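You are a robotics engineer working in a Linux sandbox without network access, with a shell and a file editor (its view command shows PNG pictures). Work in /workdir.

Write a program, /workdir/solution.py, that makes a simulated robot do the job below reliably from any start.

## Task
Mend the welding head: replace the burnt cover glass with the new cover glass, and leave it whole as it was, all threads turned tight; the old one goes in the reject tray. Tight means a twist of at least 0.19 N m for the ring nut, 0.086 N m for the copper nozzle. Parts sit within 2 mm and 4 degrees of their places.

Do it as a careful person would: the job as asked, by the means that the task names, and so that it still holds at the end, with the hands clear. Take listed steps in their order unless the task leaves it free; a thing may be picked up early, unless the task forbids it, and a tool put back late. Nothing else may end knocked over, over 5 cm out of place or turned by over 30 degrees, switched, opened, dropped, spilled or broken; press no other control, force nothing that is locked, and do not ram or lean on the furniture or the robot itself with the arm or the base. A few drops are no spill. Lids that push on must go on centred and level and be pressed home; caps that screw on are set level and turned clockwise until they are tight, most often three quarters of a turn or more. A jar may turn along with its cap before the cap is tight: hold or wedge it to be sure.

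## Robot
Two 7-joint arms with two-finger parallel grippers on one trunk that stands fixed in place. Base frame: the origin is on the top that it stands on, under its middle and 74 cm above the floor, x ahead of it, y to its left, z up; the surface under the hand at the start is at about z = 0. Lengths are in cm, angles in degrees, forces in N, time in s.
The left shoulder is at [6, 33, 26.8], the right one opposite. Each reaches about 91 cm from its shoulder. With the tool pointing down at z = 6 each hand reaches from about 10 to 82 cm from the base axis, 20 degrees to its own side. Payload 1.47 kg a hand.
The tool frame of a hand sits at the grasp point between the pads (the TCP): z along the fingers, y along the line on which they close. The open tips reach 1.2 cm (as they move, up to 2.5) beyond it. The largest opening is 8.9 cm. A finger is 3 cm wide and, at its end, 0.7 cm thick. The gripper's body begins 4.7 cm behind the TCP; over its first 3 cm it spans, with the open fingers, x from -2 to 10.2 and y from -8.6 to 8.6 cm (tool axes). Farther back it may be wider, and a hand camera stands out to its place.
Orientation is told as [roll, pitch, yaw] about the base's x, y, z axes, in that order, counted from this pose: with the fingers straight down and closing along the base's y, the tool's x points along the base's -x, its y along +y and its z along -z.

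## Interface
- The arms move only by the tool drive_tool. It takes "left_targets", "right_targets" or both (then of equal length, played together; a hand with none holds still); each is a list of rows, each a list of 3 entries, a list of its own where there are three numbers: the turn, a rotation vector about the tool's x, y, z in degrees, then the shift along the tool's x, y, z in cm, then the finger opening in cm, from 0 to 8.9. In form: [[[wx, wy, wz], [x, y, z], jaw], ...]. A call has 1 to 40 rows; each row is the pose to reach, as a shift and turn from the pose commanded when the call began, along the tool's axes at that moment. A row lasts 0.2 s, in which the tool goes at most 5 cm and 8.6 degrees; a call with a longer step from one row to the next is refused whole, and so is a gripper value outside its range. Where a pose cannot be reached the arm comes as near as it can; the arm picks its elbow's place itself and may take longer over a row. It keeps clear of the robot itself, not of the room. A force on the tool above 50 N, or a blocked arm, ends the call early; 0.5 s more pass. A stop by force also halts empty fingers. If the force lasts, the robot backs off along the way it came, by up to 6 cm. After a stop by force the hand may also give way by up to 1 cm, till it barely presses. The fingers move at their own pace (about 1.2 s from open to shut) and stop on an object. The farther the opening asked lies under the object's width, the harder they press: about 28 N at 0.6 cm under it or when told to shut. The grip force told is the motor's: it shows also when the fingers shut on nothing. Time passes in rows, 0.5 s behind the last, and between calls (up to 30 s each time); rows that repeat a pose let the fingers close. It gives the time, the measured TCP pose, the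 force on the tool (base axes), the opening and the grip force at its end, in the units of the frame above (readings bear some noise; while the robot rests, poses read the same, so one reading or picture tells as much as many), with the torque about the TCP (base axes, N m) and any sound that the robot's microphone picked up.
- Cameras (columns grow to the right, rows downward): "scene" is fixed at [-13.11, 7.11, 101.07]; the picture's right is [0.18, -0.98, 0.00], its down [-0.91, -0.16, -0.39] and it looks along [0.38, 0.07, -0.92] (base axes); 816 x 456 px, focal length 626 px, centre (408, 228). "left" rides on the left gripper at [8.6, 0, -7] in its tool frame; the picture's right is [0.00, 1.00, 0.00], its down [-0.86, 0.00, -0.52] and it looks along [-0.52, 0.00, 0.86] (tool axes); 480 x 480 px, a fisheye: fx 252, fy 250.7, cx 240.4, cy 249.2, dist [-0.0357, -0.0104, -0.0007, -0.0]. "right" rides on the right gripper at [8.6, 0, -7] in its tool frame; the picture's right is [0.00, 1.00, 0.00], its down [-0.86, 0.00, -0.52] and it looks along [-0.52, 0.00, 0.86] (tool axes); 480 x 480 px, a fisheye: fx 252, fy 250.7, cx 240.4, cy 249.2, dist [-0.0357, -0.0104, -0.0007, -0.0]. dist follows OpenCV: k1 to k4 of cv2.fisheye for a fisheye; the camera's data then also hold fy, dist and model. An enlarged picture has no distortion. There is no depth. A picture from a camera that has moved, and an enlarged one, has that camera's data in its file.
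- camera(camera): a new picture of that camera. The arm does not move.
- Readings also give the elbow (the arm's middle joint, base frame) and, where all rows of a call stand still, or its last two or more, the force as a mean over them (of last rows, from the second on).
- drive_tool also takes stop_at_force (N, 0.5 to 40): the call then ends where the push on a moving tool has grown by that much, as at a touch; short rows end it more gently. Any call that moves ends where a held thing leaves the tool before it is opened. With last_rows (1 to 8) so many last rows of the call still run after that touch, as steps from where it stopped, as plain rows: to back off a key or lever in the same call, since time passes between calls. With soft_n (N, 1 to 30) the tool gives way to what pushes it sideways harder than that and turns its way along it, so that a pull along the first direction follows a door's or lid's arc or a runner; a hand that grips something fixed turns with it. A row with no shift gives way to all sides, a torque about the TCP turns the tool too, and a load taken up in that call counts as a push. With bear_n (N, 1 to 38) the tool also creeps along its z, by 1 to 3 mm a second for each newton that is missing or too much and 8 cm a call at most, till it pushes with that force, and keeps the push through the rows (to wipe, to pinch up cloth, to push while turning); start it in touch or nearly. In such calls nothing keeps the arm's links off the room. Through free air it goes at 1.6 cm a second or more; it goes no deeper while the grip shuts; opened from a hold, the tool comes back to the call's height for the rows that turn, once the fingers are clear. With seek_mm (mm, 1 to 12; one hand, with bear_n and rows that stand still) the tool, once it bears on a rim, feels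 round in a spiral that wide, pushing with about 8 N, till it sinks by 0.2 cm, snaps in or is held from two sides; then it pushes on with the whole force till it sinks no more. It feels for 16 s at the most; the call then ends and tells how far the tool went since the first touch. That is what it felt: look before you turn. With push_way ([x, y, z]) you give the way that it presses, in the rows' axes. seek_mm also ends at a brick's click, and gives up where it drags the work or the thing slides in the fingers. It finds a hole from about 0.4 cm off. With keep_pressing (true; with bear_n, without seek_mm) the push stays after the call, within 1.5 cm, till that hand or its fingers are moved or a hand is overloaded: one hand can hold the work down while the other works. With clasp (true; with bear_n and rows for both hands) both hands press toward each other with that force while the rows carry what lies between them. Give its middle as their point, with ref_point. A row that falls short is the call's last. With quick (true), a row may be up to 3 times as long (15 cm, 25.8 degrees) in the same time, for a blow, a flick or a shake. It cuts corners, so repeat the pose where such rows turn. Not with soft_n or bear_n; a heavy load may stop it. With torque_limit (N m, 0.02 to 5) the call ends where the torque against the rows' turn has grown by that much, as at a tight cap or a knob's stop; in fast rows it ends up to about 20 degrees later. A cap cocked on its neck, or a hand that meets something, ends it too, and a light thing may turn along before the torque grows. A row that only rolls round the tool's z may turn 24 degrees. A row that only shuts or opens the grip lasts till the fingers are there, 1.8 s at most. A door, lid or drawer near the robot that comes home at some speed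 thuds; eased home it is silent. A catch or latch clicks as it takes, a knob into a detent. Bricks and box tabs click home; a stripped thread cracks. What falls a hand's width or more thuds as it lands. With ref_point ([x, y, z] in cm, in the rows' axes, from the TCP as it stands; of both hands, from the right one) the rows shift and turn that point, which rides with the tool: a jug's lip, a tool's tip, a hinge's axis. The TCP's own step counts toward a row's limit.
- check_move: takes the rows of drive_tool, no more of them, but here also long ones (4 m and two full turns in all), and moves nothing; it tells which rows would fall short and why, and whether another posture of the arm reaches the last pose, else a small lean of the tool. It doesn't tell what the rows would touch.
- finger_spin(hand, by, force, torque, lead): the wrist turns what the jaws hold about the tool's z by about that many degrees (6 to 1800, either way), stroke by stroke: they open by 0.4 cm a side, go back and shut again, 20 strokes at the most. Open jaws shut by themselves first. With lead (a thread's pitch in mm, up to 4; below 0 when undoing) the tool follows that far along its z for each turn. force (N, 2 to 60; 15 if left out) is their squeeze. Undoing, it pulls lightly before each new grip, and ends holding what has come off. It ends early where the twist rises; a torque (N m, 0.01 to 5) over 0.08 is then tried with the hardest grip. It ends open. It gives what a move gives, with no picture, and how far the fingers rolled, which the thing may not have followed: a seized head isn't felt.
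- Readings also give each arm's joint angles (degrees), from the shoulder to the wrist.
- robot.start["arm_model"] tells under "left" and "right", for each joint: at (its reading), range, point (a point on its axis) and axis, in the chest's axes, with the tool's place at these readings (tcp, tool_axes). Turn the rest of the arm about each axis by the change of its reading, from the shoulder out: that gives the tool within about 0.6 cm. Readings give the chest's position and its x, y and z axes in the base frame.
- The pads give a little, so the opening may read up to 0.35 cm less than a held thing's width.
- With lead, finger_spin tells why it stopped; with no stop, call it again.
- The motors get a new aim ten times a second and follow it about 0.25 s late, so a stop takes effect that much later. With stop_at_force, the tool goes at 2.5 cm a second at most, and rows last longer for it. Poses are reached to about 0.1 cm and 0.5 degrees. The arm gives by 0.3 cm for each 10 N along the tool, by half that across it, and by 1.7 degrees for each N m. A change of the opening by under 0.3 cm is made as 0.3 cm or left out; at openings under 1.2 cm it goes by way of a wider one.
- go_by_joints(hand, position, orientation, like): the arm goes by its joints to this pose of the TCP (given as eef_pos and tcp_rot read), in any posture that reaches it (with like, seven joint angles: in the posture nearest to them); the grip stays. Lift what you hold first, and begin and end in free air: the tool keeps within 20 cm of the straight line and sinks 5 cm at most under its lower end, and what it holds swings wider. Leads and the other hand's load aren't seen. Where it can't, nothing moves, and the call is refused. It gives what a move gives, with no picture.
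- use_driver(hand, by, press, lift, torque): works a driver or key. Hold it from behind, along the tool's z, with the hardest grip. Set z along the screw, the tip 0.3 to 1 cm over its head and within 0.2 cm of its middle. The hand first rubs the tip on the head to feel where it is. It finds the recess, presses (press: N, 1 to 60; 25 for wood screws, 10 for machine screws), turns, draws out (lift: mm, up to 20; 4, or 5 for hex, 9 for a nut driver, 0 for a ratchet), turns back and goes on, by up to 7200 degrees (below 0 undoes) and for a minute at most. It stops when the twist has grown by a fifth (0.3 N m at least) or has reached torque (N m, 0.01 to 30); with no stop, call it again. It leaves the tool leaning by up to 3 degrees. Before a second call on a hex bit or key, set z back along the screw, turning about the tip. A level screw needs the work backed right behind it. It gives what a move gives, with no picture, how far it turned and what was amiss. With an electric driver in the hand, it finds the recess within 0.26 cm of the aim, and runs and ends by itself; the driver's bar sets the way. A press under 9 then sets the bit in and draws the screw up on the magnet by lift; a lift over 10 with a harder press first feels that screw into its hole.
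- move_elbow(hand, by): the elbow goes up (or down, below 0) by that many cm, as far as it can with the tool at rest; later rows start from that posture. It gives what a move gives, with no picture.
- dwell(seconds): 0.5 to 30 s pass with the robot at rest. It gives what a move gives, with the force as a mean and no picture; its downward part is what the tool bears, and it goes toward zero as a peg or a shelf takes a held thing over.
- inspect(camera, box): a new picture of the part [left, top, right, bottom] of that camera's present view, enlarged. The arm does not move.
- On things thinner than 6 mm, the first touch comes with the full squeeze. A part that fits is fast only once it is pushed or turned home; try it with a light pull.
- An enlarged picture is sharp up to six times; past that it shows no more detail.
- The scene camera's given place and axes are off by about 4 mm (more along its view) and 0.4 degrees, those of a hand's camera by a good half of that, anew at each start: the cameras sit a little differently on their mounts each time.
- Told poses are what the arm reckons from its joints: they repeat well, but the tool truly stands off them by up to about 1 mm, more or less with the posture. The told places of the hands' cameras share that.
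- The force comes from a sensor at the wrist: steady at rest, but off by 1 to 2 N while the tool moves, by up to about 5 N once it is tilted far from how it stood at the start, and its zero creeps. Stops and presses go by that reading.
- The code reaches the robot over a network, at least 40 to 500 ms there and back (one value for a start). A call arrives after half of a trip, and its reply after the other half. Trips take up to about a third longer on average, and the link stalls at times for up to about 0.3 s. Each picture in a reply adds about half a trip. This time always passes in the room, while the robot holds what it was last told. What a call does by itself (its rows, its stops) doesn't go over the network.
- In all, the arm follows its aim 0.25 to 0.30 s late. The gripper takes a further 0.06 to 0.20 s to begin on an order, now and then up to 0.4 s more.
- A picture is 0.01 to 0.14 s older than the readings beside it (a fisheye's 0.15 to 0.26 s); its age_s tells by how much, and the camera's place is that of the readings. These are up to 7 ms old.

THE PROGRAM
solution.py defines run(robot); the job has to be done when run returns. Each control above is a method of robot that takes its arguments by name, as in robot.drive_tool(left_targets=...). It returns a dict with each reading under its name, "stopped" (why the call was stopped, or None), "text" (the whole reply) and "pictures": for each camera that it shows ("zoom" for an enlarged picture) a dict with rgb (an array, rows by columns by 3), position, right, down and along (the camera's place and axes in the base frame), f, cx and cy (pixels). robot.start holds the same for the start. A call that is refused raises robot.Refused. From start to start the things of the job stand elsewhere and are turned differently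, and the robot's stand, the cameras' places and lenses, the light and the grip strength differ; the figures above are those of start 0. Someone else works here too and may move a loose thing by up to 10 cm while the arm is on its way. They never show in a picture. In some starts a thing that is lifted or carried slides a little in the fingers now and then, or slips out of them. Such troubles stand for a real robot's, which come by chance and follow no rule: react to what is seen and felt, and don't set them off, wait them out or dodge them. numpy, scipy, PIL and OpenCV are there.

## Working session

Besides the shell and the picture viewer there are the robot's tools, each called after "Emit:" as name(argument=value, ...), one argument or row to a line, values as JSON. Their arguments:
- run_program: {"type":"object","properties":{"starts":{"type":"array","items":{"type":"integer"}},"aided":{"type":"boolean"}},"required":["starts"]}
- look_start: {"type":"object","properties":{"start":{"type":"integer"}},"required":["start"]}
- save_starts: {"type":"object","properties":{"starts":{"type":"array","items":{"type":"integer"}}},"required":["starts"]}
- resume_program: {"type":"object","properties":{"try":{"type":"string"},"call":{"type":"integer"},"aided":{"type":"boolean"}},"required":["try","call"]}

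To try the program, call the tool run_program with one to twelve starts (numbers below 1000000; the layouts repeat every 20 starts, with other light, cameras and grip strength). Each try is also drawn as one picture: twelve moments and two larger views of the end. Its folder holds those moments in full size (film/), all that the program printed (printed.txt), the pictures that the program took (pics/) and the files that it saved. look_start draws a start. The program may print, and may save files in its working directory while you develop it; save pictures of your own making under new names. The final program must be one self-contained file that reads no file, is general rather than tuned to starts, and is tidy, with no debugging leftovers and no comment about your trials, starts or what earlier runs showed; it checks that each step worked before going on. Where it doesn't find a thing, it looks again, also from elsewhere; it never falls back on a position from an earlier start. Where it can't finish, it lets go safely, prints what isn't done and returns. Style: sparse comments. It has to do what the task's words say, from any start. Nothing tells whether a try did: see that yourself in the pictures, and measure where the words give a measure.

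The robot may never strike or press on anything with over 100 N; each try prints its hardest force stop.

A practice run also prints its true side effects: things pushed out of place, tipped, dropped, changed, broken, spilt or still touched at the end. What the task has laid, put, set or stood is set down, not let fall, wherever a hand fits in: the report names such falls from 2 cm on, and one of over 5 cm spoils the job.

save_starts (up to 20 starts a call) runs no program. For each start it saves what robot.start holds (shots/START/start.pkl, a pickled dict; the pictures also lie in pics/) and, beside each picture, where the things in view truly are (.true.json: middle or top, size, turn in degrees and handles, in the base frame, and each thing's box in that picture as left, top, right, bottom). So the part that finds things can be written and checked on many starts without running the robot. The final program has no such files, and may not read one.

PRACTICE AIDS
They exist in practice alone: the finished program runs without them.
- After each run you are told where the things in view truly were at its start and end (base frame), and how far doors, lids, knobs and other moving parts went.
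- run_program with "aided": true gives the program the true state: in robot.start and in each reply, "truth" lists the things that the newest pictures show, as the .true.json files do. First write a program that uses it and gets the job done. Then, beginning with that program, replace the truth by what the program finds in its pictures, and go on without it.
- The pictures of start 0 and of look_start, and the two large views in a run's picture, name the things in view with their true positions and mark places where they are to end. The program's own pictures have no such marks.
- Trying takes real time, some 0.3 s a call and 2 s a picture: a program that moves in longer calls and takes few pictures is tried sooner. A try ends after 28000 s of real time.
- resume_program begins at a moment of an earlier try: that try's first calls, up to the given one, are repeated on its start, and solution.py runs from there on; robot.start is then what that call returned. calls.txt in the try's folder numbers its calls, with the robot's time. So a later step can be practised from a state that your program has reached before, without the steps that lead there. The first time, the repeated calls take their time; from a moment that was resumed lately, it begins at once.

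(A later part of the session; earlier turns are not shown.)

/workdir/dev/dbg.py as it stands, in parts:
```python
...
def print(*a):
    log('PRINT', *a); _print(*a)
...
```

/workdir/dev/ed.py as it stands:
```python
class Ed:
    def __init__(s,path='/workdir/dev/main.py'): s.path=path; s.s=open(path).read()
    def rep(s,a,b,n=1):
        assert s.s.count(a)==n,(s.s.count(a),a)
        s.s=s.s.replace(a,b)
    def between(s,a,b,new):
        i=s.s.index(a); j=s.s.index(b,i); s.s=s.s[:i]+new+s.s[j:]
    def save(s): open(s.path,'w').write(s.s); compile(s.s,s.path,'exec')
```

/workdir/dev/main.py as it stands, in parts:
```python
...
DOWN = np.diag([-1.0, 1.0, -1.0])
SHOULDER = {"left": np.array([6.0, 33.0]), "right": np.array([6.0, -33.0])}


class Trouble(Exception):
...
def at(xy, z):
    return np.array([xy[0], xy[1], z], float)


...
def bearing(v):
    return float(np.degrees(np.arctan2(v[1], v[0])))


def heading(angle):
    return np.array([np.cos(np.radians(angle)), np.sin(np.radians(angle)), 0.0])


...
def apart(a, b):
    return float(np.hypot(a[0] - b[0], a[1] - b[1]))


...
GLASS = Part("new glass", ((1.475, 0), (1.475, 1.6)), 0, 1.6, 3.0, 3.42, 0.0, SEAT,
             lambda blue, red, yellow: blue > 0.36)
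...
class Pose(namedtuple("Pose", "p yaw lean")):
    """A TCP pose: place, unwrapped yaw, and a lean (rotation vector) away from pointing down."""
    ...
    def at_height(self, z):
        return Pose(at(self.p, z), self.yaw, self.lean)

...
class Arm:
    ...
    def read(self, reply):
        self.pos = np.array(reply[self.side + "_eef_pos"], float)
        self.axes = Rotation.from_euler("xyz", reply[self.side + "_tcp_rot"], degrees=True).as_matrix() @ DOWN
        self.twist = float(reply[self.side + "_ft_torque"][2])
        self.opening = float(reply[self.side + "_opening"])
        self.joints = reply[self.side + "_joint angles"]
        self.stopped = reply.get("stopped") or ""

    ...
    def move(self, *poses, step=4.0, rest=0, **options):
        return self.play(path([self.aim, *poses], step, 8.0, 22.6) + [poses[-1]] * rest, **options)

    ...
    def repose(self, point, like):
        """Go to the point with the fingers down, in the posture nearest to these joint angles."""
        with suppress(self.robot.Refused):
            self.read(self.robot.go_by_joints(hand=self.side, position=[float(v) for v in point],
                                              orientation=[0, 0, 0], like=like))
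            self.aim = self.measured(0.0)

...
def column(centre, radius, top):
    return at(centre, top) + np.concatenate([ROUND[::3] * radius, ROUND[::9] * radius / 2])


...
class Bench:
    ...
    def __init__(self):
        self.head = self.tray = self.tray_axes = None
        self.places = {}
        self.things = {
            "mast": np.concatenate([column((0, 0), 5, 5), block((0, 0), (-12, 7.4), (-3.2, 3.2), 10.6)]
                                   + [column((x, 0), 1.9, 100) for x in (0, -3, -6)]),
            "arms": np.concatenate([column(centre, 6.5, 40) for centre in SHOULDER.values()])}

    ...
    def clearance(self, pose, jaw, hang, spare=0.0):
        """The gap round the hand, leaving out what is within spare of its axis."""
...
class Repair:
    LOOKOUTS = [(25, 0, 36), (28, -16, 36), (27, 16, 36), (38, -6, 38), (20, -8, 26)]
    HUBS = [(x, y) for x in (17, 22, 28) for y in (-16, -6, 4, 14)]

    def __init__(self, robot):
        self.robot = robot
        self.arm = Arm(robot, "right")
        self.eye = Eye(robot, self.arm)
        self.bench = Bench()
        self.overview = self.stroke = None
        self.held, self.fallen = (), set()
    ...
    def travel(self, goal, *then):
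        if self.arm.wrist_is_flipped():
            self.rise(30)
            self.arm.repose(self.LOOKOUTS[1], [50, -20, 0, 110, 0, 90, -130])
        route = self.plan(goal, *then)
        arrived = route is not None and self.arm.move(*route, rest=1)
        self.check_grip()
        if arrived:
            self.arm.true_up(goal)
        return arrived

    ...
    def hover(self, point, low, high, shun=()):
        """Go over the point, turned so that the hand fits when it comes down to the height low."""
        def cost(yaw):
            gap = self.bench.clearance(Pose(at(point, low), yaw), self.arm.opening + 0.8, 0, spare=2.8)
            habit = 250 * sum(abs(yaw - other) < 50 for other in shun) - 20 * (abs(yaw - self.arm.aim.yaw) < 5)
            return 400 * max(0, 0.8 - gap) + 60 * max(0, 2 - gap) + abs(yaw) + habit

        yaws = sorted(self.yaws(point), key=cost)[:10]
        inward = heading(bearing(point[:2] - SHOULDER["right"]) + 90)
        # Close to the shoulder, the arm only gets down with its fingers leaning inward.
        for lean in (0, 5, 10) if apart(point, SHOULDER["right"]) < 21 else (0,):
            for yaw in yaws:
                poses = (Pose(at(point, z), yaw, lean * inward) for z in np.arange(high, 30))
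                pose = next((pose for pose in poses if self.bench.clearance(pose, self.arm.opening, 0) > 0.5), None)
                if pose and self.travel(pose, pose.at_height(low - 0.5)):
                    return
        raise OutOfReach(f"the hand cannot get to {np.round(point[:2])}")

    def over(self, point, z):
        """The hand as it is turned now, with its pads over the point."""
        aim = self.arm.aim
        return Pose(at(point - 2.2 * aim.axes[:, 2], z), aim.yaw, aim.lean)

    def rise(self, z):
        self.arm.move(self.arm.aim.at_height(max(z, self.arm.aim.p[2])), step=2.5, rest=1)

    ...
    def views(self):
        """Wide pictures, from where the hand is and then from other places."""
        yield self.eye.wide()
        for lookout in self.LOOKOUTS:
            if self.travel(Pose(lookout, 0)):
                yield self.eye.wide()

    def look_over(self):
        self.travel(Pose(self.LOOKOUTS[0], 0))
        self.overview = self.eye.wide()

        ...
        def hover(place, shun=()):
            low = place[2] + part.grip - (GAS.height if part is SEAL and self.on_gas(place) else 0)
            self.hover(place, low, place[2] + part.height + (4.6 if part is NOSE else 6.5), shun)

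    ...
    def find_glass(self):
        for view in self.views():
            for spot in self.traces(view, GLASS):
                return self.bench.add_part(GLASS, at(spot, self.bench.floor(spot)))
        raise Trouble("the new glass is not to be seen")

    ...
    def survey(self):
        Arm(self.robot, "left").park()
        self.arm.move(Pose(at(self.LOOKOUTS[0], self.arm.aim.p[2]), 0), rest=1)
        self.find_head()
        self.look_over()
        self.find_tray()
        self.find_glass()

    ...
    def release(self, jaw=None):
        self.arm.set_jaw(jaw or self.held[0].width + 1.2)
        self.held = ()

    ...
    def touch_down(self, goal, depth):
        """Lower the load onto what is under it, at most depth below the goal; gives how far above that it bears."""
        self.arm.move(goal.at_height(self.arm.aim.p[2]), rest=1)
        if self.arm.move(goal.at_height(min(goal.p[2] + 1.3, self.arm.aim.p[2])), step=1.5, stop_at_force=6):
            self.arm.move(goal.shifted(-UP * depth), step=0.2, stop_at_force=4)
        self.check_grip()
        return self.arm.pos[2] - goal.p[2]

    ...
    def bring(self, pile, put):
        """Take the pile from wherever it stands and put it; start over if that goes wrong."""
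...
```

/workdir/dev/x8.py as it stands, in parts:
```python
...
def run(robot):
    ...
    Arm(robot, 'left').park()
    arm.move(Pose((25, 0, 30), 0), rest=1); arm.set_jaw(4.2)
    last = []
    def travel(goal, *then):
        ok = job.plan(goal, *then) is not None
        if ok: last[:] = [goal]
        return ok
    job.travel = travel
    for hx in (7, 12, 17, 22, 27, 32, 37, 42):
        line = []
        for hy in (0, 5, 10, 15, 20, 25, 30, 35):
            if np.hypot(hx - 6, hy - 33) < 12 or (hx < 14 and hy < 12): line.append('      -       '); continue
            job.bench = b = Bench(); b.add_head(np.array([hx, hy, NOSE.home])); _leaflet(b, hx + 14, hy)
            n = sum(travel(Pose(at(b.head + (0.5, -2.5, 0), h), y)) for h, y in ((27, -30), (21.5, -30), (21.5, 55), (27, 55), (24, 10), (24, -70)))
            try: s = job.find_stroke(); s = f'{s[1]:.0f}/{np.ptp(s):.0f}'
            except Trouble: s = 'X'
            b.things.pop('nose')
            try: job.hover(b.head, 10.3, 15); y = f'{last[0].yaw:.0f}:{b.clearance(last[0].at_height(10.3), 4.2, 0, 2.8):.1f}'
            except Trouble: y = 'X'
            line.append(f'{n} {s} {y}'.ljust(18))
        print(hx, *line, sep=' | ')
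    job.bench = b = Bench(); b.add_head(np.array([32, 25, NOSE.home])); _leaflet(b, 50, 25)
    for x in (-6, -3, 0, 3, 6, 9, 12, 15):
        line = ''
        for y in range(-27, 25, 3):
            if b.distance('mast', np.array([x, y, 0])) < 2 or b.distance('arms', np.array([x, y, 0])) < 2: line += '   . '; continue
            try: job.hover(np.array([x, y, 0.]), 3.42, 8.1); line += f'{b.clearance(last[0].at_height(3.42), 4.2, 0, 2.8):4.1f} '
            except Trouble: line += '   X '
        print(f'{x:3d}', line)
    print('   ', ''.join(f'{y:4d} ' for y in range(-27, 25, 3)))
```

View /workdir/runs/040_start114/film.png

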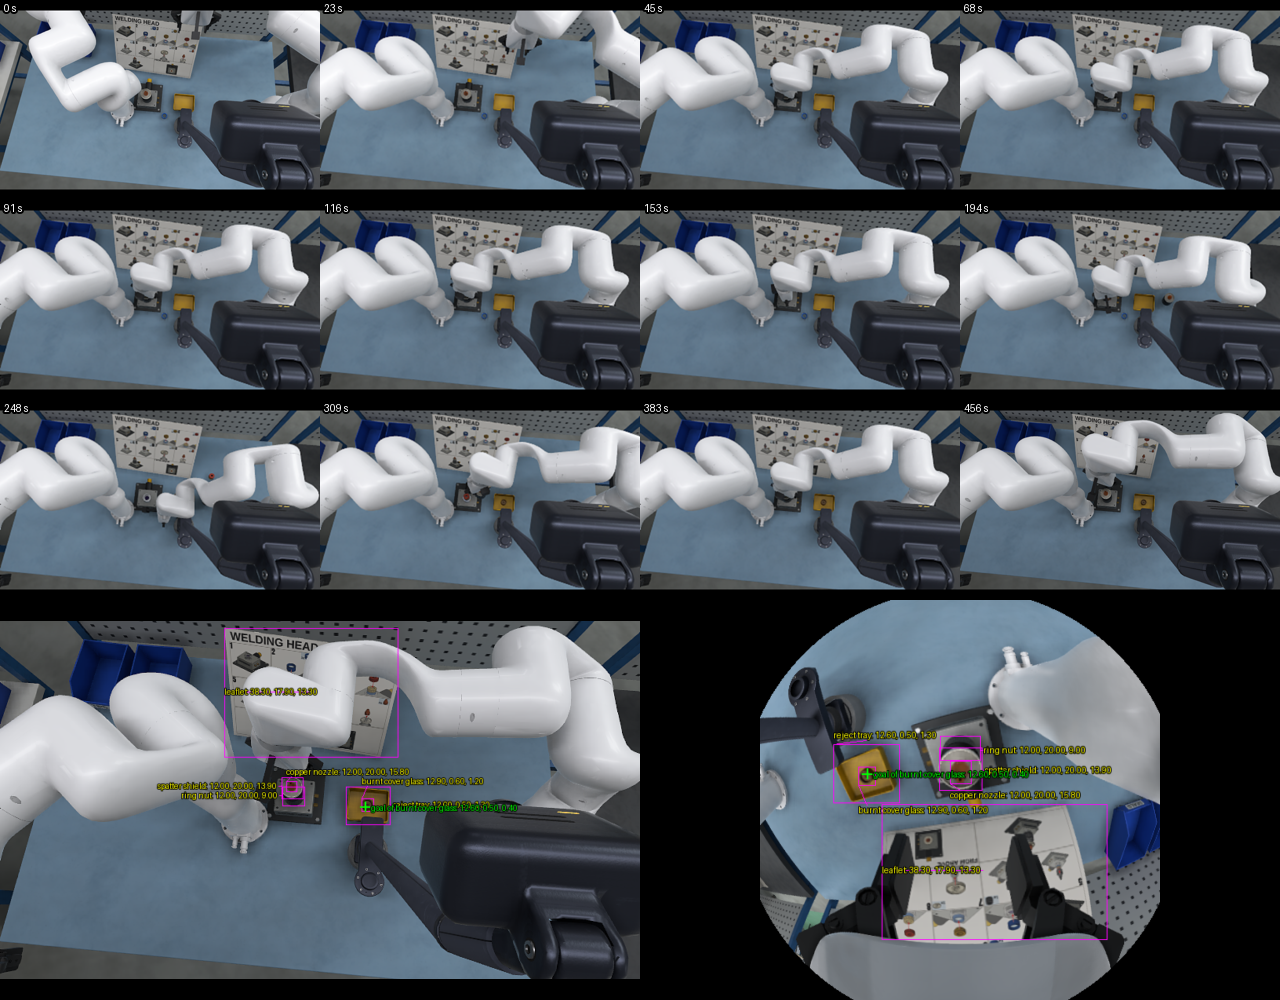

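```bash
cd /workdir && cp dev/main.py dev/main_v5.py && python3 - <<'E'
exec(open('dev/ed.py').read())
e=Ed()
e.rep("column(centre, 6.5, 40)","column(centre, 5.7, 40)")
e.rep("""        inward = heading(bearing(point[:2] - SHOULDER["right"]) + 90)
        # Close to the shoulder, the arm only gets down with its fingers leaning inward.
        for lean in (0, 5, 10) if apart(point, SHOULDER["right"]) < 21 else (0,):
""","""        # Close to a shoulder or the mast, the arm only gets down with its fingers leaning toward it.
        post = min([*SHOULDER.values(), MAST], key=lambda centre: apart(point, centre))
        inward = heading(bearing(point[:2] - post) + 90)
        for lean in (0, 5, 10, 15) if apart(point, post) < 21 else (0,):
""")
e.rep("""SHOULDER = {"left": np.array([6.0, 33.0]), "right": np.array([6.0, -33.0])}
""","""SHOULDER = {"left": np.array([6.0, 33.0]), "right": np.array([6.0, -33.0])}
MAST = np.array([-2.0, 0.0])
""")
e.save()
s=open('dev/x8.py').read()
s=s.replace("for hx in (7, 12, 17, 22, 27, 32, 37, 42):","for hx in (7, 12, 17, 22):").replace("for hy in (0, 5, 10, 15, 20, 25, 30, 35):","for hy in (20, 25, 30):")
s=s.replace("line += f'{b.clearance(last[0].at_height(3.42), 4.2, 0, 2.8):4.1f} '","line += f'{b.clearance(last[0].at_height(3.42), 4.2, 0, 2.8):4.1f}' + ' abc'[int(round(np.linalg.norm(last[0].lean) / 5))]")
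s=s.replace("for x in (-6, -3, 0, 3, 6, 9, 12, 15):","for x in (-6, -3, 0, 3, 6, 9, 12):")
open('dev/x8.py','w').write(s)
E
cat dev/main.py dev/x8.py > solution.py
```

```text
(no output)
```

Emit:
run_program(
  starts=[7],
  aided=true,
)

```text
start 7: the program ran to its end; ended at 441 s after 2069 calls; force stops 0; side effects: none; picture: runs/043_start7/film.png
truly, at the start (base frame, cm): new cover glass middle [39.8, 0.4, 0.8], turned 147.0 degrees; nose cone middle [32.0, 20.0, 11.4], turned -90.0 degrees; spatter shield middle [32.0, 20.0, 13.9], turned -90.0 degrees; ring nut middle [32.0, 20.0, 9.0], turned -90.0 degrees; copper nozzle middle [32.0, 20.0, 15.8], turned -90.0 degrees; reject tray top [40.9, -13.4, 0.4], turned -86.0 degrees; reject tray middle [40.9, -13.4, 1.3], turned -86.0 degrees; leaflet middle [62.2, 27.5, 13.3], turned -87.0 degrees
truly, at the end (base frame, cm): new cover glass middle [39.8, 0.4, 0.8], turned 147.0 degrees; nose cone middle [32.0, 20.0, 11.4], turned -90.0 degrees; spatter shield middle [32.0, 20.0, 13.9], turned -90.0 degrees; ring nut middle [32.0, 20.0, 9.0], turned -90.0 degrees; copper nozzle middle [32.0, 20.0, 15.8], turned -90.0 degrees; reject tray top [40.9, -13.4, 0.4], turned -86.0 degrees; reject tray middle [40.9, -13.4, 1.3], turned -86.0 degrees
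7 | 6 X 60:0.8         |       -        |       -       
12 | 6 0/79 15:1.9      |       -        |       -       
17 | 6 0/90 0:2.1       | 4 -200/56 15:0.7   |       -       
22 | 6 0/158 0:2.1      | 6 0/158 0:1.5      | 5 -200/158 30:2.1 
 -6  1.9c 4.3b 6.3a 5.0  3.5  1.6 -0.7    X    .    .    .    X  2.3b 1.6a 3.5  4.5  3.3  2.1 
 -3    X  1.4c 3.9b 4.5a 3.5  2.5  1.6a   .    .    .    .    .  2.1b 2.5  3.5  3.6  1.5  1.4a
  0    X    X  1.9c 4.1a 3.5  1.8  1.6a   .    .    .    .    .  1.6a 1.8  3.5  2.8  0.9  0.7c
  3    .    X  1.3c 5.7b 3.5  2.0  0.6    .    .    .    .    .  0.6  2.0  3.5  2.8  1.3a   X 
  6    .    X  0.9c 5.8b 3.5  1.6  1.3 -1.0a   .    .    . -0.6a 1.7  1.6  3.5  2.8  0.8a   X 
  9    .    X  1.3c 5.7b 3.9  2.3  2.0 -0.6    .    .    . -0.6  2.0  2.3  3.9  2.8  1.3a   X 
 12    X    X  2.9b 4.2a 5.0  2.3  0.8  1.4  0.8  0.8  0.8  1.4  0.8  2.3  5.0  2.8  0.7    X 
     -27  -24  -21  -18  -15  -12   -9   -6   -3    0    3    6    9   12   15   18   21   24
```

```bash
cd /workdir && grep -n "LOOKOUTS" dev/main.py && python3 - <<'E'
exec(open('dev/ed.py').read())
e=Ed()
e.rep("""    LOOKOUTS = [(25, 0, 36), (28, -16, 36), (27, 16, 36), (38, -6, 38), (20, -8, 26)]
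""","""    LOOKOUTS = [Pose(point, 0) for point in ((25, 0, 36), (28, -16, 36), (27, 16, 36), (38, -6, 38), (20, -8, 26))]
    LOOKOUTS += [Pose((20, -12, 30), -180), Pose((20, 12, 30), -180)]
""")
e.rep("self.arm.repose(self.LOOKOUTS[1], ","self.arm.repose(self.LOOKOUTS[1].p, ")
e.rep("if self.travel(Pose(lookout, 0)):","if self.travel(lookout):")
e.rep("self.travel(Pose(self.LOOKOUTS[0], 0))","self.travel(self.LOOKOUTS[0])")
e.rep("self.arm.move(Pose(at(self.LOOKOUTS[0], self.arm.aim.p[2]), 0), rest=1)","self.arm.move(self.LOOKOUTS[0].at_height(self.arm.aim.p[2]), rest=1)")
e.save()
E
cat > dev/x10.py <<'E'

# practice only: carry the glass to an awkward place first
_TARGETS = {(5, 10): (-3, 9), (17, 16): (-6, 10), (19, 14): (0, 9), (4, -8): (-3, -9), (30, -11): (3, -19.5), (25, -6): (7, -21), (32, -8): (10, -21), (28, -2): (-6, -14),
            (23, 10): (4, 21), (20, 7): (6, 6.5), (40, 0): (9, -5.5), (18, 5): (-2, 22)}
_survey = Repair.survey
def _awkward(self):
    _survey(self)
    g = self.bench.places[GLASS]
    target = at(_TARGETS[min(_TARGETS, key=lambda k: apart(k, g))], 0)
    def put():
        self.hover(target, GLASS.grip, 9)
        self.touch_down(self.over(target, GLASS.grip), 1.2); self.release(); self.rise(10)
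    self.bring((GLASS,), put)
    self.bench.things.pop(GLASS.name, None); self.bench.places.pop(GLASS)
    self.look_over(); print('DROP moved to', target, _STATE['truth'].get('new cover glass'), 'call', _STATE['n'])
    self.find_glass(); print('found', self.bench.places[GLASS].round(1))
Repair.survey = _awkward
E
cat dev/main.py dev/dbg.py dev/x10.py > solution.py; python3 -m py_compile solution.py; rm -rf __pycache__
```

```text
533:    LOOKOUTS = [(25, 0, 36), (28, -16, 36), (27, 16, 36), (38, -6, 38), (20, -8, 26)]
572:            self.arm.repose(self.LOOKOUTS[1], [50, -20, 0, 110, 0, 90, -130])
617:        for lookout in self.LOOKOUTS:
622:        self.travel(Pose(self.LOOKOUTS[0], 0))
752:        self.arm.move(Pose(at(self.LOOKOUTS[0], self.arm.aim.p[2]), 0), rest=1)
```

Emit:
run_program(
  starts=[14,12,4,18,10,5,3,0,13,8,7,17],
  aided=true,
)

```text
start 14: the program ran to its end; ended at 326 s after 243 calls; force stops 0; side effects: none; picture: runs/044_start14/film.png
truly, at the start (base frame, cm): new cover glass middle [4.6, 10.3, 0.8], turned 76.0 degrees; nose cone middle [12.0, 20.0, 11.4], turned -90.0 degrees; spatter shield middle [12.0, 20.0, 13.9], turned -90.0 degrees; ring nut middle [12.0, 20.0, 9.0], turned -90.0 degrees; copper nozzle middle [12.0, 20.0, 15.8], turned -90.0 degrees; reject tray top [12.6, 0.5, 0.4], turned -90.0 degrees; leaflet middle [38.3, 17.9, 13.3], turned -94.0 degrees; bench bin middle [43.0, 78.0, 4.3], turned -93.0 degrees; bench bin middle [43.0, 62.0, 4.3], turned -90.0 degrees
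truly, at the end (base frame, cm): new cover glass middle [12.0, 20.0, 7.7], turned -90.0 degrees; gas ring middle [15.1, -11.9, 0.8], turned -105.0 degrees; seal ring middle [15.1, -11.9, 1.8], turned -105.0 degrees; nose cone middle [24.9, 8.1, 3.8], turned -90.0 degrees; spatter shield middle [24.9, 8.1, 6.3], turned -90.0 degrees; ring nut middle [25.0, 8.1, 2.3], turned -134.0 degrees; copper nozzle middle [24.9, 8.1, 8.1], turned -90.0 degrees; burnt cover glass middle [12.9, 0.7, 1.2], turned 75.0 degrees; reject tray top [12.6, 0.5, 0.4], turned -90.0 degrees; reject tray middle [12.6, 0.5, 1.3], turned -90.0 degrees; leaflet middle [38.3, 17.9, 13.3], turned -94.0 degrees
DROP moved to [-3.  9.  0.] ([-3.1, 8.9, 0.8], 0, 166.0) call 39
found [-3.2  8.9  0. ]
Trying again: the hand met something on its way to the gas ring
Trying again: the hand met something on its way to the gas ring
Trying again: the hand met something on its way to the gas ring
Trying again: the hand met something on its way to the gas ring
Trying again: the hand met something on its way to the gas ring
Trying again: the hand met something on its way to the gas ring
Stopped: the gas ring could not be put in its place. Not done: put the rings back; screw the nose on tight
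t 326.0 calls 243

start 12: the program ran to its end; ended at 381 s after 231 calls; force stops 0; side effects: none; picture: runs/044_start12/film.png
truly, at the start (base frame, cm): new cover glass middle [17.3, 15.8, 0.8], turned -164.0 degrees; nose cone middle [27.0, 25.0, 11.4], turned -90.0 degrees; spatter shield middle [27.0, 25.0, 13.9], turned -90.0 degrees; ring nut middle [27.0, 25.0, 9.0], turned -90.0 degrees; copper nozzle middle [27.0, 25.0, 15.8], turned -90.0 degrees; reject tray top [29.9, 3.6, 0.4], turned 62.0 degrees; reject tray middle [29.9, 3.6, 1.3], turned 62.0 degrees; bench bin middle [58.0, 67.0, 4.3], turned -90.0 degrees; leaflet middle [52.8, 21.3, 13.3], turned -79.0 degrees
truly, at the end (base frame, cm): new cover glass middle [27.0, 25.0, 7.7], turned -165.0 degrees; nose cone middle [27.0, 25.0, 11.4], turned -90.0 degrees; spatter shield middle [27.0, 25.0, 13.9], turned -90.0 degrees; ring nut middle [27.0, 25.0, 9.0], turned -117.0 degrees; copper nozzle middle [27.0, 25.0, 15.8], turned -90.0 degrees; burnt cover glass middle [30.0, 3.4, 1.2], turned -105.0 degrees; reject tray top [29.9, 3.6, 0.4], turned 62.0 degrees; leaflet middle [52.8, 21.3, 13.3], turned -79.0 degrees; reject tray middle [29.9, 3.6, 1.3], turned 62.0 degrees
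DROP moved to [-6. 10.  0.] ([-6.0, 10.0, 0.8], 0, 106.0) call 36
found [-5.5  9.8  0. ]
The cover glass is replaced and the ring nut is tight.
t 380.6 calls 231

start 4: the program ran to its end; ended at 386 s after 239 calls; force stops 0; side effects: none; picture: runs/044_start4/film.png
truly, at the start (base frame, cm): new cover glass middle [18.9, 13.5, 0.8], turned -150.0 degrees; nose cone middle [27.0, 25.0, 11.4], turned -90.0 degrees; spatter shield middle [27.0, 25.0, 13.9], turned -90.0 degrees; ring nut middle [27.0, 25.0, 9.0], turned -90.0 degrees; copper nozzle middle [27.0, 25.0, 15.8], turned -90.0 degrees; reject tray top [24.5, -0.7, 0.4], turned -75.0 degrees; leaflet middle [54.3, 28.8, 13.3], turned -94.0 degrees; reject tray middle [24.5, -0.7, 1.3], turned -75.0 degrees
truly, at the end (base frame, cm): new cover glass middle [27.0, 25.0, 7.7], turned -165.0 degrees; nose cone middle [27.0, 25.0, 11.4], turned -91.0 degrees; spatter shield middle [27.0, 25.0, 13.9], turned -91.0 degrees; ring nut middle [27.0, 25.0, 9.0], turned -118.0 degrees; copper nozzle middle [27.0, 25.0, 15.8], turned -91.0 degrees; burnt cover glass middle [24.4, -0.6, 1.2], turned -90.0 degrees; reject tray top [24.5, -0.7, 0.4], turned -75.0 degrees; leaflet middle [54.3, 28.8, 13.3], turned -94.0 degrees; reject tray middle [24.5, -0.7, 1.3], turned -75.0 degrees
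DROP moved to [0. 9. 0.] ([0.0, 8.9, 0.8], 0, 105.0) call 44
found [0.3 8.8 0. ]
The cover glass is replaced and the ring nut is tight.
t 385.6 calls 239

start 18: the program ran to its end; ended at 104 s after 202 calls; force stops 0; side effects: none; picture: runs/044_start18/film.png
truly, at the start (base frame, cm): new cover glass middle [3.5, -7.9, 0.8], turned -82.0 degrees; nose cone middle [17.0, 20.0, 11.4], turned -90.0 degrees; spatter shield middle [17.0, 20.0, 13.9], turned -90.0 degrees; ring nut middle [17.0, 20.0, 9.0], turned -90.0 degrees; copper nozzle middle [17.0, 20.0, 15.8], turned -90.0 degrees; reject tray top [27.8, -10.0, 0.4], turned -79.0 degrees; leaflet middle [41.2, 27.2, 13.3], turned -80.0 degrees; bench bin middle [48.0, 62.0, 4.3], turned -90.0 degrees; reject tray middle [27.8, -10.0, 1.3], turned -79.0 degrees
truly, at the end (base frame, cm): new cover glass middle [-3.0, -9.0, 0.8], turned -157.0 degrees; nose cone middle [17.0, 20.0, 11.4], turned -90.0 degrees; spatter shield middle [17.0, 20.0, 13.9], turned -90.0 degrees; ring nut middle [17.0, 20.0, 9.0], turned -90.0 degrees; copper nozzle middle [17.0, 20.0, 15.8], turned -90.0 degrees; reject tray top [27.8, -10.0, 0.4], turned -79.0 degrees; reject tray middle [27.8, -10.0, 1.3], turned -79.0 degrees
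DROP moved to [-3. -9.  0.] ([-3.0, -9.0, 0.8], 0, -157.0) call 38
found [-3.2 -9.   0. ]
Stopped: the hand cannot get to [17. 20.]. Not done: take the nose off; take the rings out; put the burnt glass in the tray; fit the new glass; put the rings back; screw the nose on tight
t 104.3 calls 202

start 10: the program ran to its end; ended at 441 s after 515 calls; force stops 0; side effects: none; picture: runs/044_start10/film.png
truly, at the start (base frame, cm): new cover glass middle [29.9, -11.0, 0.8], turned -23.0 degrees; nose cone middle [22.0, 10.0, 11.4], turned -90.0 degrees; spatter shield middle [22.0, 10.0, 13.9], turned -90.0 degrees; ring nut middle [22.0, 10.0, 9.0], turned -90.0 degrees; copper nozzle middle [22.0, 10.0, 15.8], turned -90.0 degrees; reject tray top [13.7, -17.8, 0.4], turned -72.0 degrees; leaflet middle [48.5, 17.2, 13.3], turned -103.0 degrees
truly, at the end (base frame, cm): new cover glass middle [22.0, 10.0, 7.7], turned -14.0 degrees; nose cone middle [22.0, 10.1, 11.4], turned -91.0 degrees; spatter shield middle [22.0, 10.1, 13.9], turned -91.0 degrees; ring nut middle [22.0, 10.0, 9.0], turned -118.0 degrees; copper nozzle middle [22.0, 10.1, 15.8], turned -91.0 degrees; burnt cover glass middle [13.6, -17.8, 1.2], turned -90.0 degrees; reject tray top [13.7, -17.8, 0.4], turned -72.0 degrees; leaflet middle [48.5, 17.2, 13.3], turned -103.0 degrees; reject tray middle [13.7, -17.8, 1.3], turned -72.0 degrees
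DROP moved to [  3.  -19.5   0. ] ([3.0, -19.5, 0.8], 0, -15.0) call 118
found [  3.1 -19.3   0. ]
Trying again: the new glass sits askew in the fingers
The cover glass is replaced and the ring nut is tight.
t 440.8 calls 515

start 5: the program ran to its end; ended at 552 s after 415 calls; force stops 0; side effects: none; picture: runs/044_start5/film.png
truly, at the start (base frame, cm): new cover glass middle [24.7, -6.4, 0.8], turned 96.0 degrees; nose cone middle [27.0, 10.0, 11.4], turned -90.0 degrees; spatter shield middle [27.0, 10.0, 13.9], turned -90.0 degrees; ring nut middle [27.0, 10.0, 9.0], turned -90.0 degrees; copper nozzle middle [27.0, 10.0, 15.8], turned -90.0 degrees; reject tray top [26.4, -18.7, 0.4], turned -56.0 degrees; leaflet middle [52.1, 14.1, 13.3], turned -74.0 degrees; reject tray middle [26.4, -18.7, 1.3], turned -56.0 degrees
truly, at the end (base frame, cm): new cover glass middle [27.0, 10.0, 7.7], turned 135.0 degrees; nose cone middle [27.0, 10.0, 11.4], turned -146.0 degrees; spatter shield middle [27.0, 10.0, 13.9], turned -146.0 degrees; ring nut middle [27.0, 10.0, 9.0], turned -61.0 degrees; copper nozzle middle [27.0, 10.0, 15.8], turned -146.0 degrees; burnt cover glass middle [26.5, -18.5, 1.2], turned -91.0 degrees; reject tray top [26.4, -18.7, 0.4], turned -56.0 degrees; leaflet middle [52.1, 14.1, 13.3], turned -74.0 degrees; reject tray middle [26.4, -18.7, 1.3], turned -56.0 degrees
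DROP moved to [  7. -21.   0.] ([7.0, -21.1, 0.8], 0, 71.0) call 119
found [  7.1 -20.8   0. ]
Trying again: the new glass sits askew in the fingers
The cover glass is replaced and the ring nut is tight.
t 551.5 calls 415

start 3: the program ran to its end; ended at 396 s after 412 calls; force stops 0; side effects: none; picture: runs/044_start3/film.png
truly, at the start (base frame, cm): new cover glass middle [32.3, -8.3, 0.8], turned -50.0 degrees; nose cone middle [27.0, 10.0, 11.4], turned -90.0 degrees; spatter shield middle [27.0, 10.0, 13.9], turned -90.0 degrees; ring nut middle [27.0, 10.0, 9.0], turned -90.0 degrees; copper nozzle middle [27.0, 10.0, 15.8], turned -90.0 degrees; reject tray top [13.9, 3.6, 0.4], turned 126.0 degrees; leaflet middle [53.7, 14.1, 13.3], turned -103.0 degrees
truly, at the end (base frame, cm): new cover glass middle [27.0, 10.0, 7.7], turned -35.0 degrees; nose cone middle [27.1, 10.0, 11.4], turned -92.0 degrees; spatter shield middle [27.1, 10.0, 13.9], turned -92.0 degrees; ring nut middle [27.0, 10.0, 9.0], turned -116.0 degrees; copper nozzle middle [27.1, 10.0, 15.8], turned -92.0 degrees; burnt cover glass middle [14.2, 3.6, 1.2], turned 129.0 degrees; reject tray top [14.0, 3.6, 0.4], turned 126.0 degrees; reject tray middle [14.0, 3.6, 1.3], turned 126.0 degrees; leaflet middle [53.7, 14.1, 13.3], turned -103.0 degrees
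DROP moved to [ 10. -21.   0.] ([10.1, -20.9, 0.8], 0, -62.0) call 118
found [ 10.  -20.6   0. ]
Trying again: the new glass sits askew in the fingers
The cover glass is replaced and the ring nut is tight.
t 396.3 calls 412

start 0: the program ran to its end; ended at 328 s after 252 calls; force stops 0; side effects: none; picture: runs/044_start0/film.png
truly, at the start (base frame, cm): new cover glass middle [27.6, -2.0, 0.8], turned -42.0 degrees; nose cone middle [22.0, 20.0, 11.4], turned -90.0 degrees; spatter shield middle [22.0, 20.0, 13.9], turned -90.0 degrees; ring nut middle [22.0, 20.0, 9.0], turned -90.0 degrees; copper nozzle middle [22.0, 20.0, 15.8], turned -90.0 degrees; reject tray top [16.8, -1.2, 0.4], turned -73.0 degrees; leaflet middle [44.4, 20.9, 13.3], turned -82.0 degrees; bench bin middle [53.0, 62.0, 4.3], turned -90.0 degrees; reject tray middle [16.8, -1.2, 1.3], turned -73.0 degrees
truly, at the end (base frame, cm): new cover glass middle [22.0, 20.0, 7.7], turned -44.0 degrees; nose cone middle [22.0, 19.9, 11.4], turned -91.0 degrees; spatter shield middle [22.0, 19.9, 13.9], turned -91.0 degrees; ring nut middle [22.0, 20.0, 9.0], turned -119.0 degrees; copper nozzle middle [22.0, 19.9, 15.8], turned -91.0 degrees; burnt cover glass middle [16.8, -0.9, 1.2], turned -45.0 degrees; reject tray top [16.8, -1.2, 0.4], turned -73.0 degrees; leaflet middle [44.4, 20.9, 13.3], turned -82.0 degrees; reject tray middle [16.8, -1.2, 1.3], turned -73.0 degrees
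DROP moved to [ -6. -14.   0.] ([-6.1, -13.9, 0.8], 0, -43.0) call 36
found [ -5.5 -13.7   0. ]
Trying again: the new glass is not between the fingers
The cover glass is replaced and the ring nut is tight.
t 328.1 calls 252

start 13: the program ran to its end; ended at 317 s after 259 calls; force stops 0; side effects: none; picture: runs/044_start13/film.png
truly, at the start (base frame, cm): new cover glass middle [23.2, 10.2, 0.8], turned -129.0 degrees; nose cone middle [27.0, 20.0, 11.4], turned -90.0 degrees; spatter shield middle [27.0, 20.0, 13.9], turned -90.0 degrees; ring nut middle [27.0, 20.0, 9.0], turned -90.0 degrees; copper nozzle middle [27.0, 20.0, 15.8], turned -90.0 degrees; reject tray top [31.9, -1.4, 0.4], turned -116.0 degrees; leaflet middle [51.4, 11.7, 13.3], turned -85.0 degrees; reject tray middle [31.9, -1.4, 1.3], turned -116.0 degrees; bench bin middle [58.0, 62.0, 4.3], turned -90.0 degrees
truly, at the end (base frame, cm): nose cone middle [27.0, 20.0, 11.4], turned -90.0 degrees; spatter shield middle [27.0, 20.0, 13.9], turned -90.0 degrees; ring nut middle [27.0, 20.0, 9.0], turned -118.0 degrees; copper nozzle middle [27.0, 20.0, 15.8], turned -90.0 degrees; burnt cover glass middle [32.0, -1.4, 1.2], turned -91.0 degrees; reject tray top [31.9, -1.4, 0.4], turned -116.0 degrees; leaflet middle [51.4, 11.7, 13.3], turned -85.0 degrees; reject tray middle [31.9, -1.4, 1.3], turned -116.0 degrees
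DROP moved to [ 4. 21.  0.] ([3.9, 21.0, 0.8], 0, -117.0) call 36
found [ 4.1 20.4  0. ]
The cover glass is replaced and the ring nut is tight.
t 317.3 calls 259

start 8: the program ran to its end; ended at 314 s after 233 calls; force stops 0; side effects: none; picture: runs/044_start8/film.png
truly, at the start (base frame, cm): new cover glass middle [19.5, 7.0, 0.8], turned 64.0 degrees; nose cone middle [27.0, 25.0, 11.4], turned -90.0 degrees; spatter shield middle [27.0, 25.0, 13.9], turned -90.0 degrees; ring nut middle [27.0, 25.0, 9.0], turned -90.0 degrees; copper nozzle middle [27.0, 25.0, 15.8], turned -90.0 degrees; reject tray top [30.7, 2.8, 0.4], turned -36.0 degrees; leaflet middle [52.9, 18.0, 13.3], turned -99.0 degrees; reject tray middle [30.7, 2.8, 1.3], turned -36.0 degrees; bench bin middle [58.0, 67.0, 4.3], turned -90.0 degrees
truly, at the end (base frame, cm): new cover glass middle [27.0, 25.0, 7.7], turned 76.0 degrees; nose cone middle [27.0, 25.0, 11.4], turned -90.0 degrees; spatter shield middle [27.0, 25.0, 13.9], turned -90.0 degrees; ring nut middle [27.0, 25.0, 9.0], turned -120.0 degrees; copper nozzle middle [27.0, 25.0, 15.8], turned -90.0 degrees; burnt cover glass middle [30.8, 2.7, 1.2], turned -91.0 degrees; reject tray top [30.8, 2.9, 0.4], turned -36.0 degrees; leaflet middle [52.9, 18.0, 13.3], turned -99.0 degrees; reject tray middle [30.8, 2.9, 1.3], turned -36.0 degrees
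DROP moved to [6.  6.5 0. ] ([6.0, 6.5, 0.8], 0, -14.0) call 36
found [6.  6.3 0. ]
The cover glass is replaced and the ring nut is tight.
t 313.9 calls 233

start 7: the program ran to its end; ended at 365 s after 258 calls; force stops 0; side effects: none; picture: runs/044_start7/film.png
truly, at the start (base frame, cm): new cover glass middle [39.8, 0.4, 0.8], turned 147.0 degrees; nose cone middle [32.0, 20.0, 11.4], turned -90.0 degrees; spatter shield middle [32.0, 20.0, 13.9], turned -90.0 degrees; ring nut middle [32.0, 20.0, 9.0], turned -90.0 degrees; copper nozzle middle [32.0, 20.0, 15.8], turned -90.0 degrees; reject tray top [40.9, -13.4, 0.4], turned -86.0 degrees; reject tray middle [40.9, -13.4, 1.3], turned -86.0 degrees; leaflet middle [62.2, 27.5, 13.3], turned -87.0 degrees
truly, at the end (base frame, cm): new cover glass middle [32.0, 20.0, 7.7], turned 135.0 degrees; nose cone middle [32.0, 20.0, 11.4], turned -93.0 degrees; spatter shield middle [32.0, 20.0, 13.9], turned -93.0 degrees; ring nut middle [32.0, 20.0, 9.0], turned -119.0 degrees; copper nozzle middle [32.0, 20.0, 15.8], turned -93.0 degrees; burnt cover glass middle [40.8, -13.4, 1.2], turned -92.0 degrees; reject tray top [40.9, -13.4, 0.4], turned -86.0 degrees; leaflet middle [62.2, 27.5, 13.3], turned -87.0 degrees
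DROP moved to [ 9.  -5.5  0. ] ([9.1, -5.5, 0.8], 0, -94.0) call 40
found [ 9.2 -5.4  0. ]
The cover glass is replaced and the ring nut is tight.
t 365.3 calls 258

start 17: the program ran to its end; ended at 326 s after 239 calls; force stops 0; side effects: none; picture: runs/044_start17/film.png
truly, at the start (base frame, cm): new cover glass middle [18.1, 5.2, 0.8], turned -49.0 degrees; nose cone middle [22.0, 20.0, 11.4], turned -90.0 degrees; spatter shield middle [22.0, 20.0, 13.9], turned -90.0 degrees; ring nut middle [22.0, 20.0, 9.0], turned -90.0 degrees; copper nozzle middle [22.0, 20.0, 15.8], turned -90.0 degrees; reject tray top [24.4, -9.4, 0.4], turned 125.0 degrees; leaflet middle [44.4, 29.9, 13.3], turned -81.0 degrees; reject tray middle [24.4, -9.4, 1.3], turned 125.0 degrees
truly, at the end (base frame, cm): new cover glass middle [22.0, 20.0, 7.7], turned -20.0 degrees; nose cone middle [22.0, 20.0, 11.4], turned -90.0 degrees; spatter shield middle [22.0, 20.0, 13.9], turned -90.0 degrees; ring nut middle [22.0, 20.0, 9.0], turned -117.0 degrees; copper nozzle middle [22.0, 20.0, 15.8], turned -90.0 degrees; burnt cover glass middle [24.4, -9.3, 1.2], turned -92.0 degrees; reject tray top [24.4, -9.3, 0.4], turned 125.0 degrees; leaflet middle [44.4, 29.9, 13.3], turned -81.0 degrees; reject tray middle [24.4, -9.3, 1.3], turned 125.0 degrees
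DROP moved to [-2. 22.  0.] ([-1.9, 22.1, 0.8], 0, -19.0) call 38
found [-1.6 21.8  0. ]
The cover glass is replaced and the ring nut is tight.
t 326.4 calls 239
```

```bash
cd /workdir && grep -n "met something" runs/044_start14/log.txt | head -2; L=$(grep -n "met something" runs/044_start14/log.txt | head -1 | cut -d: -f1); sed -n "$((L-34)),$((L+3))p" runs/044_start14/log.txt | cut -c1-260
```

```text
368:PRINT Trying again: the hand met something on its way to the gas ring
380:PRINT Trying again: the hand met something on its way to the gas ring
> insert (10.32)
> in_hand ()
    [196] inspect 
      matches new glass (Match([12.11 19.92  9.87], lean [-1.   1.8], misfit 0.026))
< in_hand  = [ 0.08  0.02 -0.19]
> touch_down (Pose([12.   19.93 10.51],15), 0.70)
    [197] t=266.3 n=2 p=[12.02, 19.94, 13.51] rpy=[-0.2, 0.1, 15.1] F=[0.1, -0.2, -0.1] T=0.0 o=2.88 g=15.9 J=[20, 59, 85, 106, -60, 78, -74] 
    [198] t=267.7 n=2 p=[12.06, 19.93, 11.77] rpy=[-0.2, 0.1, 15.1] F=[0.0, -0.2, 0.1] T=0.01 o=2.88 g=15.6 J=[21, 59, 83, 106, -62, 76, -74] 
        * new cover glass [12.0, 19.9, 8.9] tilt 6 yaw -90.0
    [199] t=269.6 n=10 p=[12.0, 19.97, 11.14] rpy=[-0.2, 0.1, 15.1] F=[0.1, -0.3, 0.7] T=0.0 o=2.88 g=16.0 J=[21, 60, 82, 106, -62, 76, -73] stopped in row 6 (right hand): the force on the tool changed by as much as was asked; the commanded pose now lies on th
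        * new cover glass [11.9, 20.0, 8.3] tilt 7 yaw -90.0
< touch_down  = 0.63
    [200] t=277.5 n=2 p=[12.05, 19.94, 10.38] rpy=[0.2, -0.2, 15.4] F=[0.2, 0.4, 0.6] T=0.0 o=2.88 g=16.1 J=[21, 59, 81, 107, -62, 74, -74] the right tool went since the first touch: [0.05, -0.04, -0.74] / stopped in row 2 (right hand): it sank and bears again
        * new cover glass [12.0, 20.0, 7.8] tilt 3 yaw -90.0
> leave ([12.08 19.95  6.9 ], 0.22)
    [201] t=278.6 n=1 p=[12.05, 19.94, 10.37] rpy=[0.2, -0.2, 15.4] F=[0.2, -0.3, 0.2] T=0.0 o=4.16 g=0.0 J=[21, 59, 81, 107, -62, 74, -74] 
        * new cover glass [12.0, 20.0, 7.7] tilt 0 yaw -90.0
    [202] t=280.0 n=3 p=[12.06, 19.95, 13.08] rpy=[0.2, -0.2, 15.4] F=[0.1, -0.3, 0.0] T=0.0 o=4.16 g=0.0 J=[20, 57, 84, 106, -60, 76, -74] 
> close_in (new glass)
> hover ([12.08 19.95  6.9 ], 10.32, 15.00, ())
    [204] t=281.4 n=2 p=[12.05, 19.92, 15.02] rpy=[0.1, -0.2, 14.9] F=[0.2, -0.3, -0.1] T=0.0 o=4.16 g=0.1 J=[20, 56, 85, 105, -58, 78, -75] 
    [205] inspect 
      standing new glass [12.03 19.97  6.9 ]
< close_in  = [12.03 19.97  6.9 ]
> bring ((gas ring, seal ring), g)
> close_in (seal ring)
> hover ([ 15.11 -11.92   1.6 ], 3.20, 9.00, ())
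    [207] t=285.6 n=13 p=[15.08, -12.0, 9.09] rpy=[0.0, -0.2, 14.9] F=[-0.1, -0.3, 0.1] T=0.0 o=4.16 g=0.0 J=[-55, 76, 114, 168, -64, 81, -80] 
    [208] inspect 
      standing seal ring [ 15.15 -11.9    1.6 ]
< close_in  = [ 15.15 -11.9    1.6 ]
> pick ((gas ring, seal ring), [ 15.15 -11.9    0.6 ])
    [209] t=288.0 n=2 p=[15.09, -11.93, 6.66] rpy=[0.0, 0.1, 14.9] F=[0.0, -0.4, 0.2] T=0.01 o=4.16 g=0.1 J=[-46, 107, 101, 168, -82, 109, -73] 
    [210] t=289.0 n=7 p=[15.08, -11.93, 6.69] rpy=[0.0, 0.0, 14.9] F=[0.0, -0.4, 0.2] T=0.0 o=4.16 g=0.0 J=[-46, 107, 102, 168, -82, 109, -73] right hand out of reach, approached as far as the arm can: row 1 (row 1: the arm would meet the robot's body; short b
PRINT Trying again: the hand met something on its way to the gas ring
> back_off (gas ring)
    [211] t=290.8 n=5 p=[15.04, -11.92, 14.9] rpy=[0.1, 0.0, 14.9] F=[0.2, -0.4, 0.1] T=0.01 o=4.16 g=0.1 J=[-39, 97, 123, 161, -61, 107, -71] 
> close_in (seal ring)
```

```bash
cd /workdir && L=$(grep -n "DROP moved" runs/044_start18/log.txt | head -1 | cut -d: -f1); sed -n "$((L-16)),$((L+16))p" runs/044_start18/log.txt | cut -c1-260
```

```text
        * new cover glass [-3.0, -9.0, 7.4] tilt 0 yaw -157.0
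> touch_down (Pose([-3.   -9.    3.42],0), 1.20)
    [29] t=40.2 n=2 p=[-3.04, -9.01, 10.0] rpy=[0.0, 0.1, 0.1] F=[0.3, 0.2, -0.3] T=0.0 o=2.96 g=27.3 J=[77, -38, 39, 167, 31, 49, -92] 
    [30] t=43.1 n=4 p=[-3.03, -9.01, 4.72] rpy=[0.0, 0.1, 0.1] F=[0.3, -0.1, -0.3] T=0.0 o=2.96 g=27.1 J=[75, -24, 45, 170, 33, 32, -92] 
        * new cover glass [-3.0, -9.0, 2.1] tilt 0 yaw -157.0
    [31] t=45.8 n=13 p=[-3.03, -8.98, 3.42] rpy=[0.0, 0.1, 0.1] F=[0.3, -0.3, 0.8] T=-0.01 o=2.96 g=27.5 J=[73, -20, 46, 170, 32, 27, -91] stopped in row 9 (right hand): the force on the tool changed by as much as was asked; the commanded pose now lies on the 
        * new cover glass [-3.0, -9.0, 0.8] tilt 0 yaw -157.0
< touch_down  = 0.00
    [32] t=47.2 n=1 p=[-3.03, -8.98, 3.41] rpy=[0.0, 0.1, 0.1] F=[0.2, -0.2, 0.0] T=-0.01 o=4.16 g=0.2 J=[73, -20, 47, 170, 32, 27, -91] 
    [33] t=48.8 n=4 p=[-3.02, -9.03, 9.97] rpy=[0.0, 0.1, 0.1] F=[0.1, -0.2, -0.1] T=-0.01 o=4.16 g=0.0 J=[78, -38, 38, 168, 31, 48, -92] 
> look_over ()
    [34] check: right hand would fall short: row 1, 2 (row 1: the arm would meet the robot's body; short by 3.7 cm and 0.0 degrees; another posture of the arm reaches
    [35] check: right hand would fall short: row 1, 2 (row 1: the arm would meet the robot's body; short by 3.7 cm and 0.0 degrees; another posture of the arm reaches
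    [36] check: right hand would fall short: row 1, 2 (row 1: the arm would meet the robot's body; short by 3.7 cm and 0.0 degrees; another posture of the arm reaches
    [37] check: right hand would fall short: row 1, 2, 3, 4, 5, 6, 7, 8 (row 1: the arm would meet the robot's body; short by 3.7 cm and 0.0 degrees; another posture 
    [38] camera 
PRINT DROP moved to [-3. -9.  0.] ([-3.0, -9.0, 0.8], 0, -157.0) call 38
> find_glass ()
    [39] camera 
> traces (view, new glass)
< traces  = ([-3.17 -9.04  1.1 ], [-3.17 -9.04  1.1 ], [-3.17 -9.04  1.1 ], [-3.21 -9.04  1.1 ], [-3.39 -9.03  1.5 ], [-3.39 -9.03  1.5 ], [-3.39 -9.03  1.5 ], [-3.43 -9.03  1.5 ])
PRINT found [-3.2 -9.   0. ]
> bring ((nose), g)
    [40] t=52.3 n=1 p=[-3.03, -9.1, 9.91] rpy=[0.0, 0.0, 0.1] F=[-0.2, -2.3, -1.6] T=0.01 o=6.24 g=0.1 J=[78, -38, 38, 168, 31, 48, -92] 
> close_in (nose)
> hover ([17.   19.97 14.3 ], 13.80, 21.90, ())
    [41] check: right hand would fall short: row 1, 2, 3 (row 1: the arm would meet the robot's body; short by 5.7 cm and 0.0 degrees; another posture of the arm reac
    [42] check: right hand would fall short: row 1, 2, 3, 4 (row 1: the arm would meet the robot's body; short by 5.7 cm and 0.0 degrees; another posture of the arm r
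    [43] check: right hand would fall short: row 1, 2, 3, 4 (row 1: the arm would meet the robot's body; short by 5.7 cm and 0.0 degrees; another posture of the arm r
    [44] check: right hand would fall short: row 1, 2, 3, 4, 5, 6, 7, 8, 9, 10, 11, 12 (row 1: the arm would meet the robot's body; short by 5.7 cm and 0.0 degrees; a
    [45] check: right hand would fall short: row 1, 2, 3 (row 1: the arm would meet the robot's body; short by 5.7 cm and 0.0 degrees; another posture of the arm reac
    [46] check: right hand would fall short: row 1, 2, 3, 4 (row 1: the arm would meet the robot's body; short by 5.7 cm and 0.0 degrees; another posture of the arm r
    [47] check: right hand would fall short: row 1, 2, 3, 4 (row 1: the arm would meet the robot's body; short by 5.7 cm and 0.0 degrees; another posture of the arm r
```

```bash
cd /workdir && cat > solution.py <<'E'
def run(robot):
    s = robot.start
    print(s['right_joint angles'], s['right_elbow'], s['right_eef_pos'])
    for by in (40, 40):
        r = robot.move_elbow(hand='right', by=by)
        print(r['clock'], r['right_joint angles'], r['right_elbow'], r['right_eef_pos'], r['right_tcp_rot'], r['stopped'], [l for l in r['text'].split('\n') if not l.startswith(('left_', 'right_', 'chest', 'clock', 'truth'))])
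E
python3 - <<'E'
import re,glob,collections
for r in ('033','034','044'):
  for f in sorted(glob.glob(f'/workdir/runs/{r}_start*/log.txt')):
    js=[eval(m) for m in re.findall(r'J=(\[[^\]]*\])',open(f).read())][3:]
    import numpy as np
    js=np.array(js); print(f.split('/')[-2], 'j2',js[:,1].min(),js[:,1].max(),'j3',js[:,2].min(),js[:,2].max(),'j5',js[:,4].min(),js[:,4].max(), 'last', js[-1][:5], end=' | ' if 0 else '\n')
E
```

```text
Traceback (most recent call last):
  File "<stdin>", line 6, in <module>
IndexError: too many indices for array: array is 1-dimensional, but 2 were indexed
```

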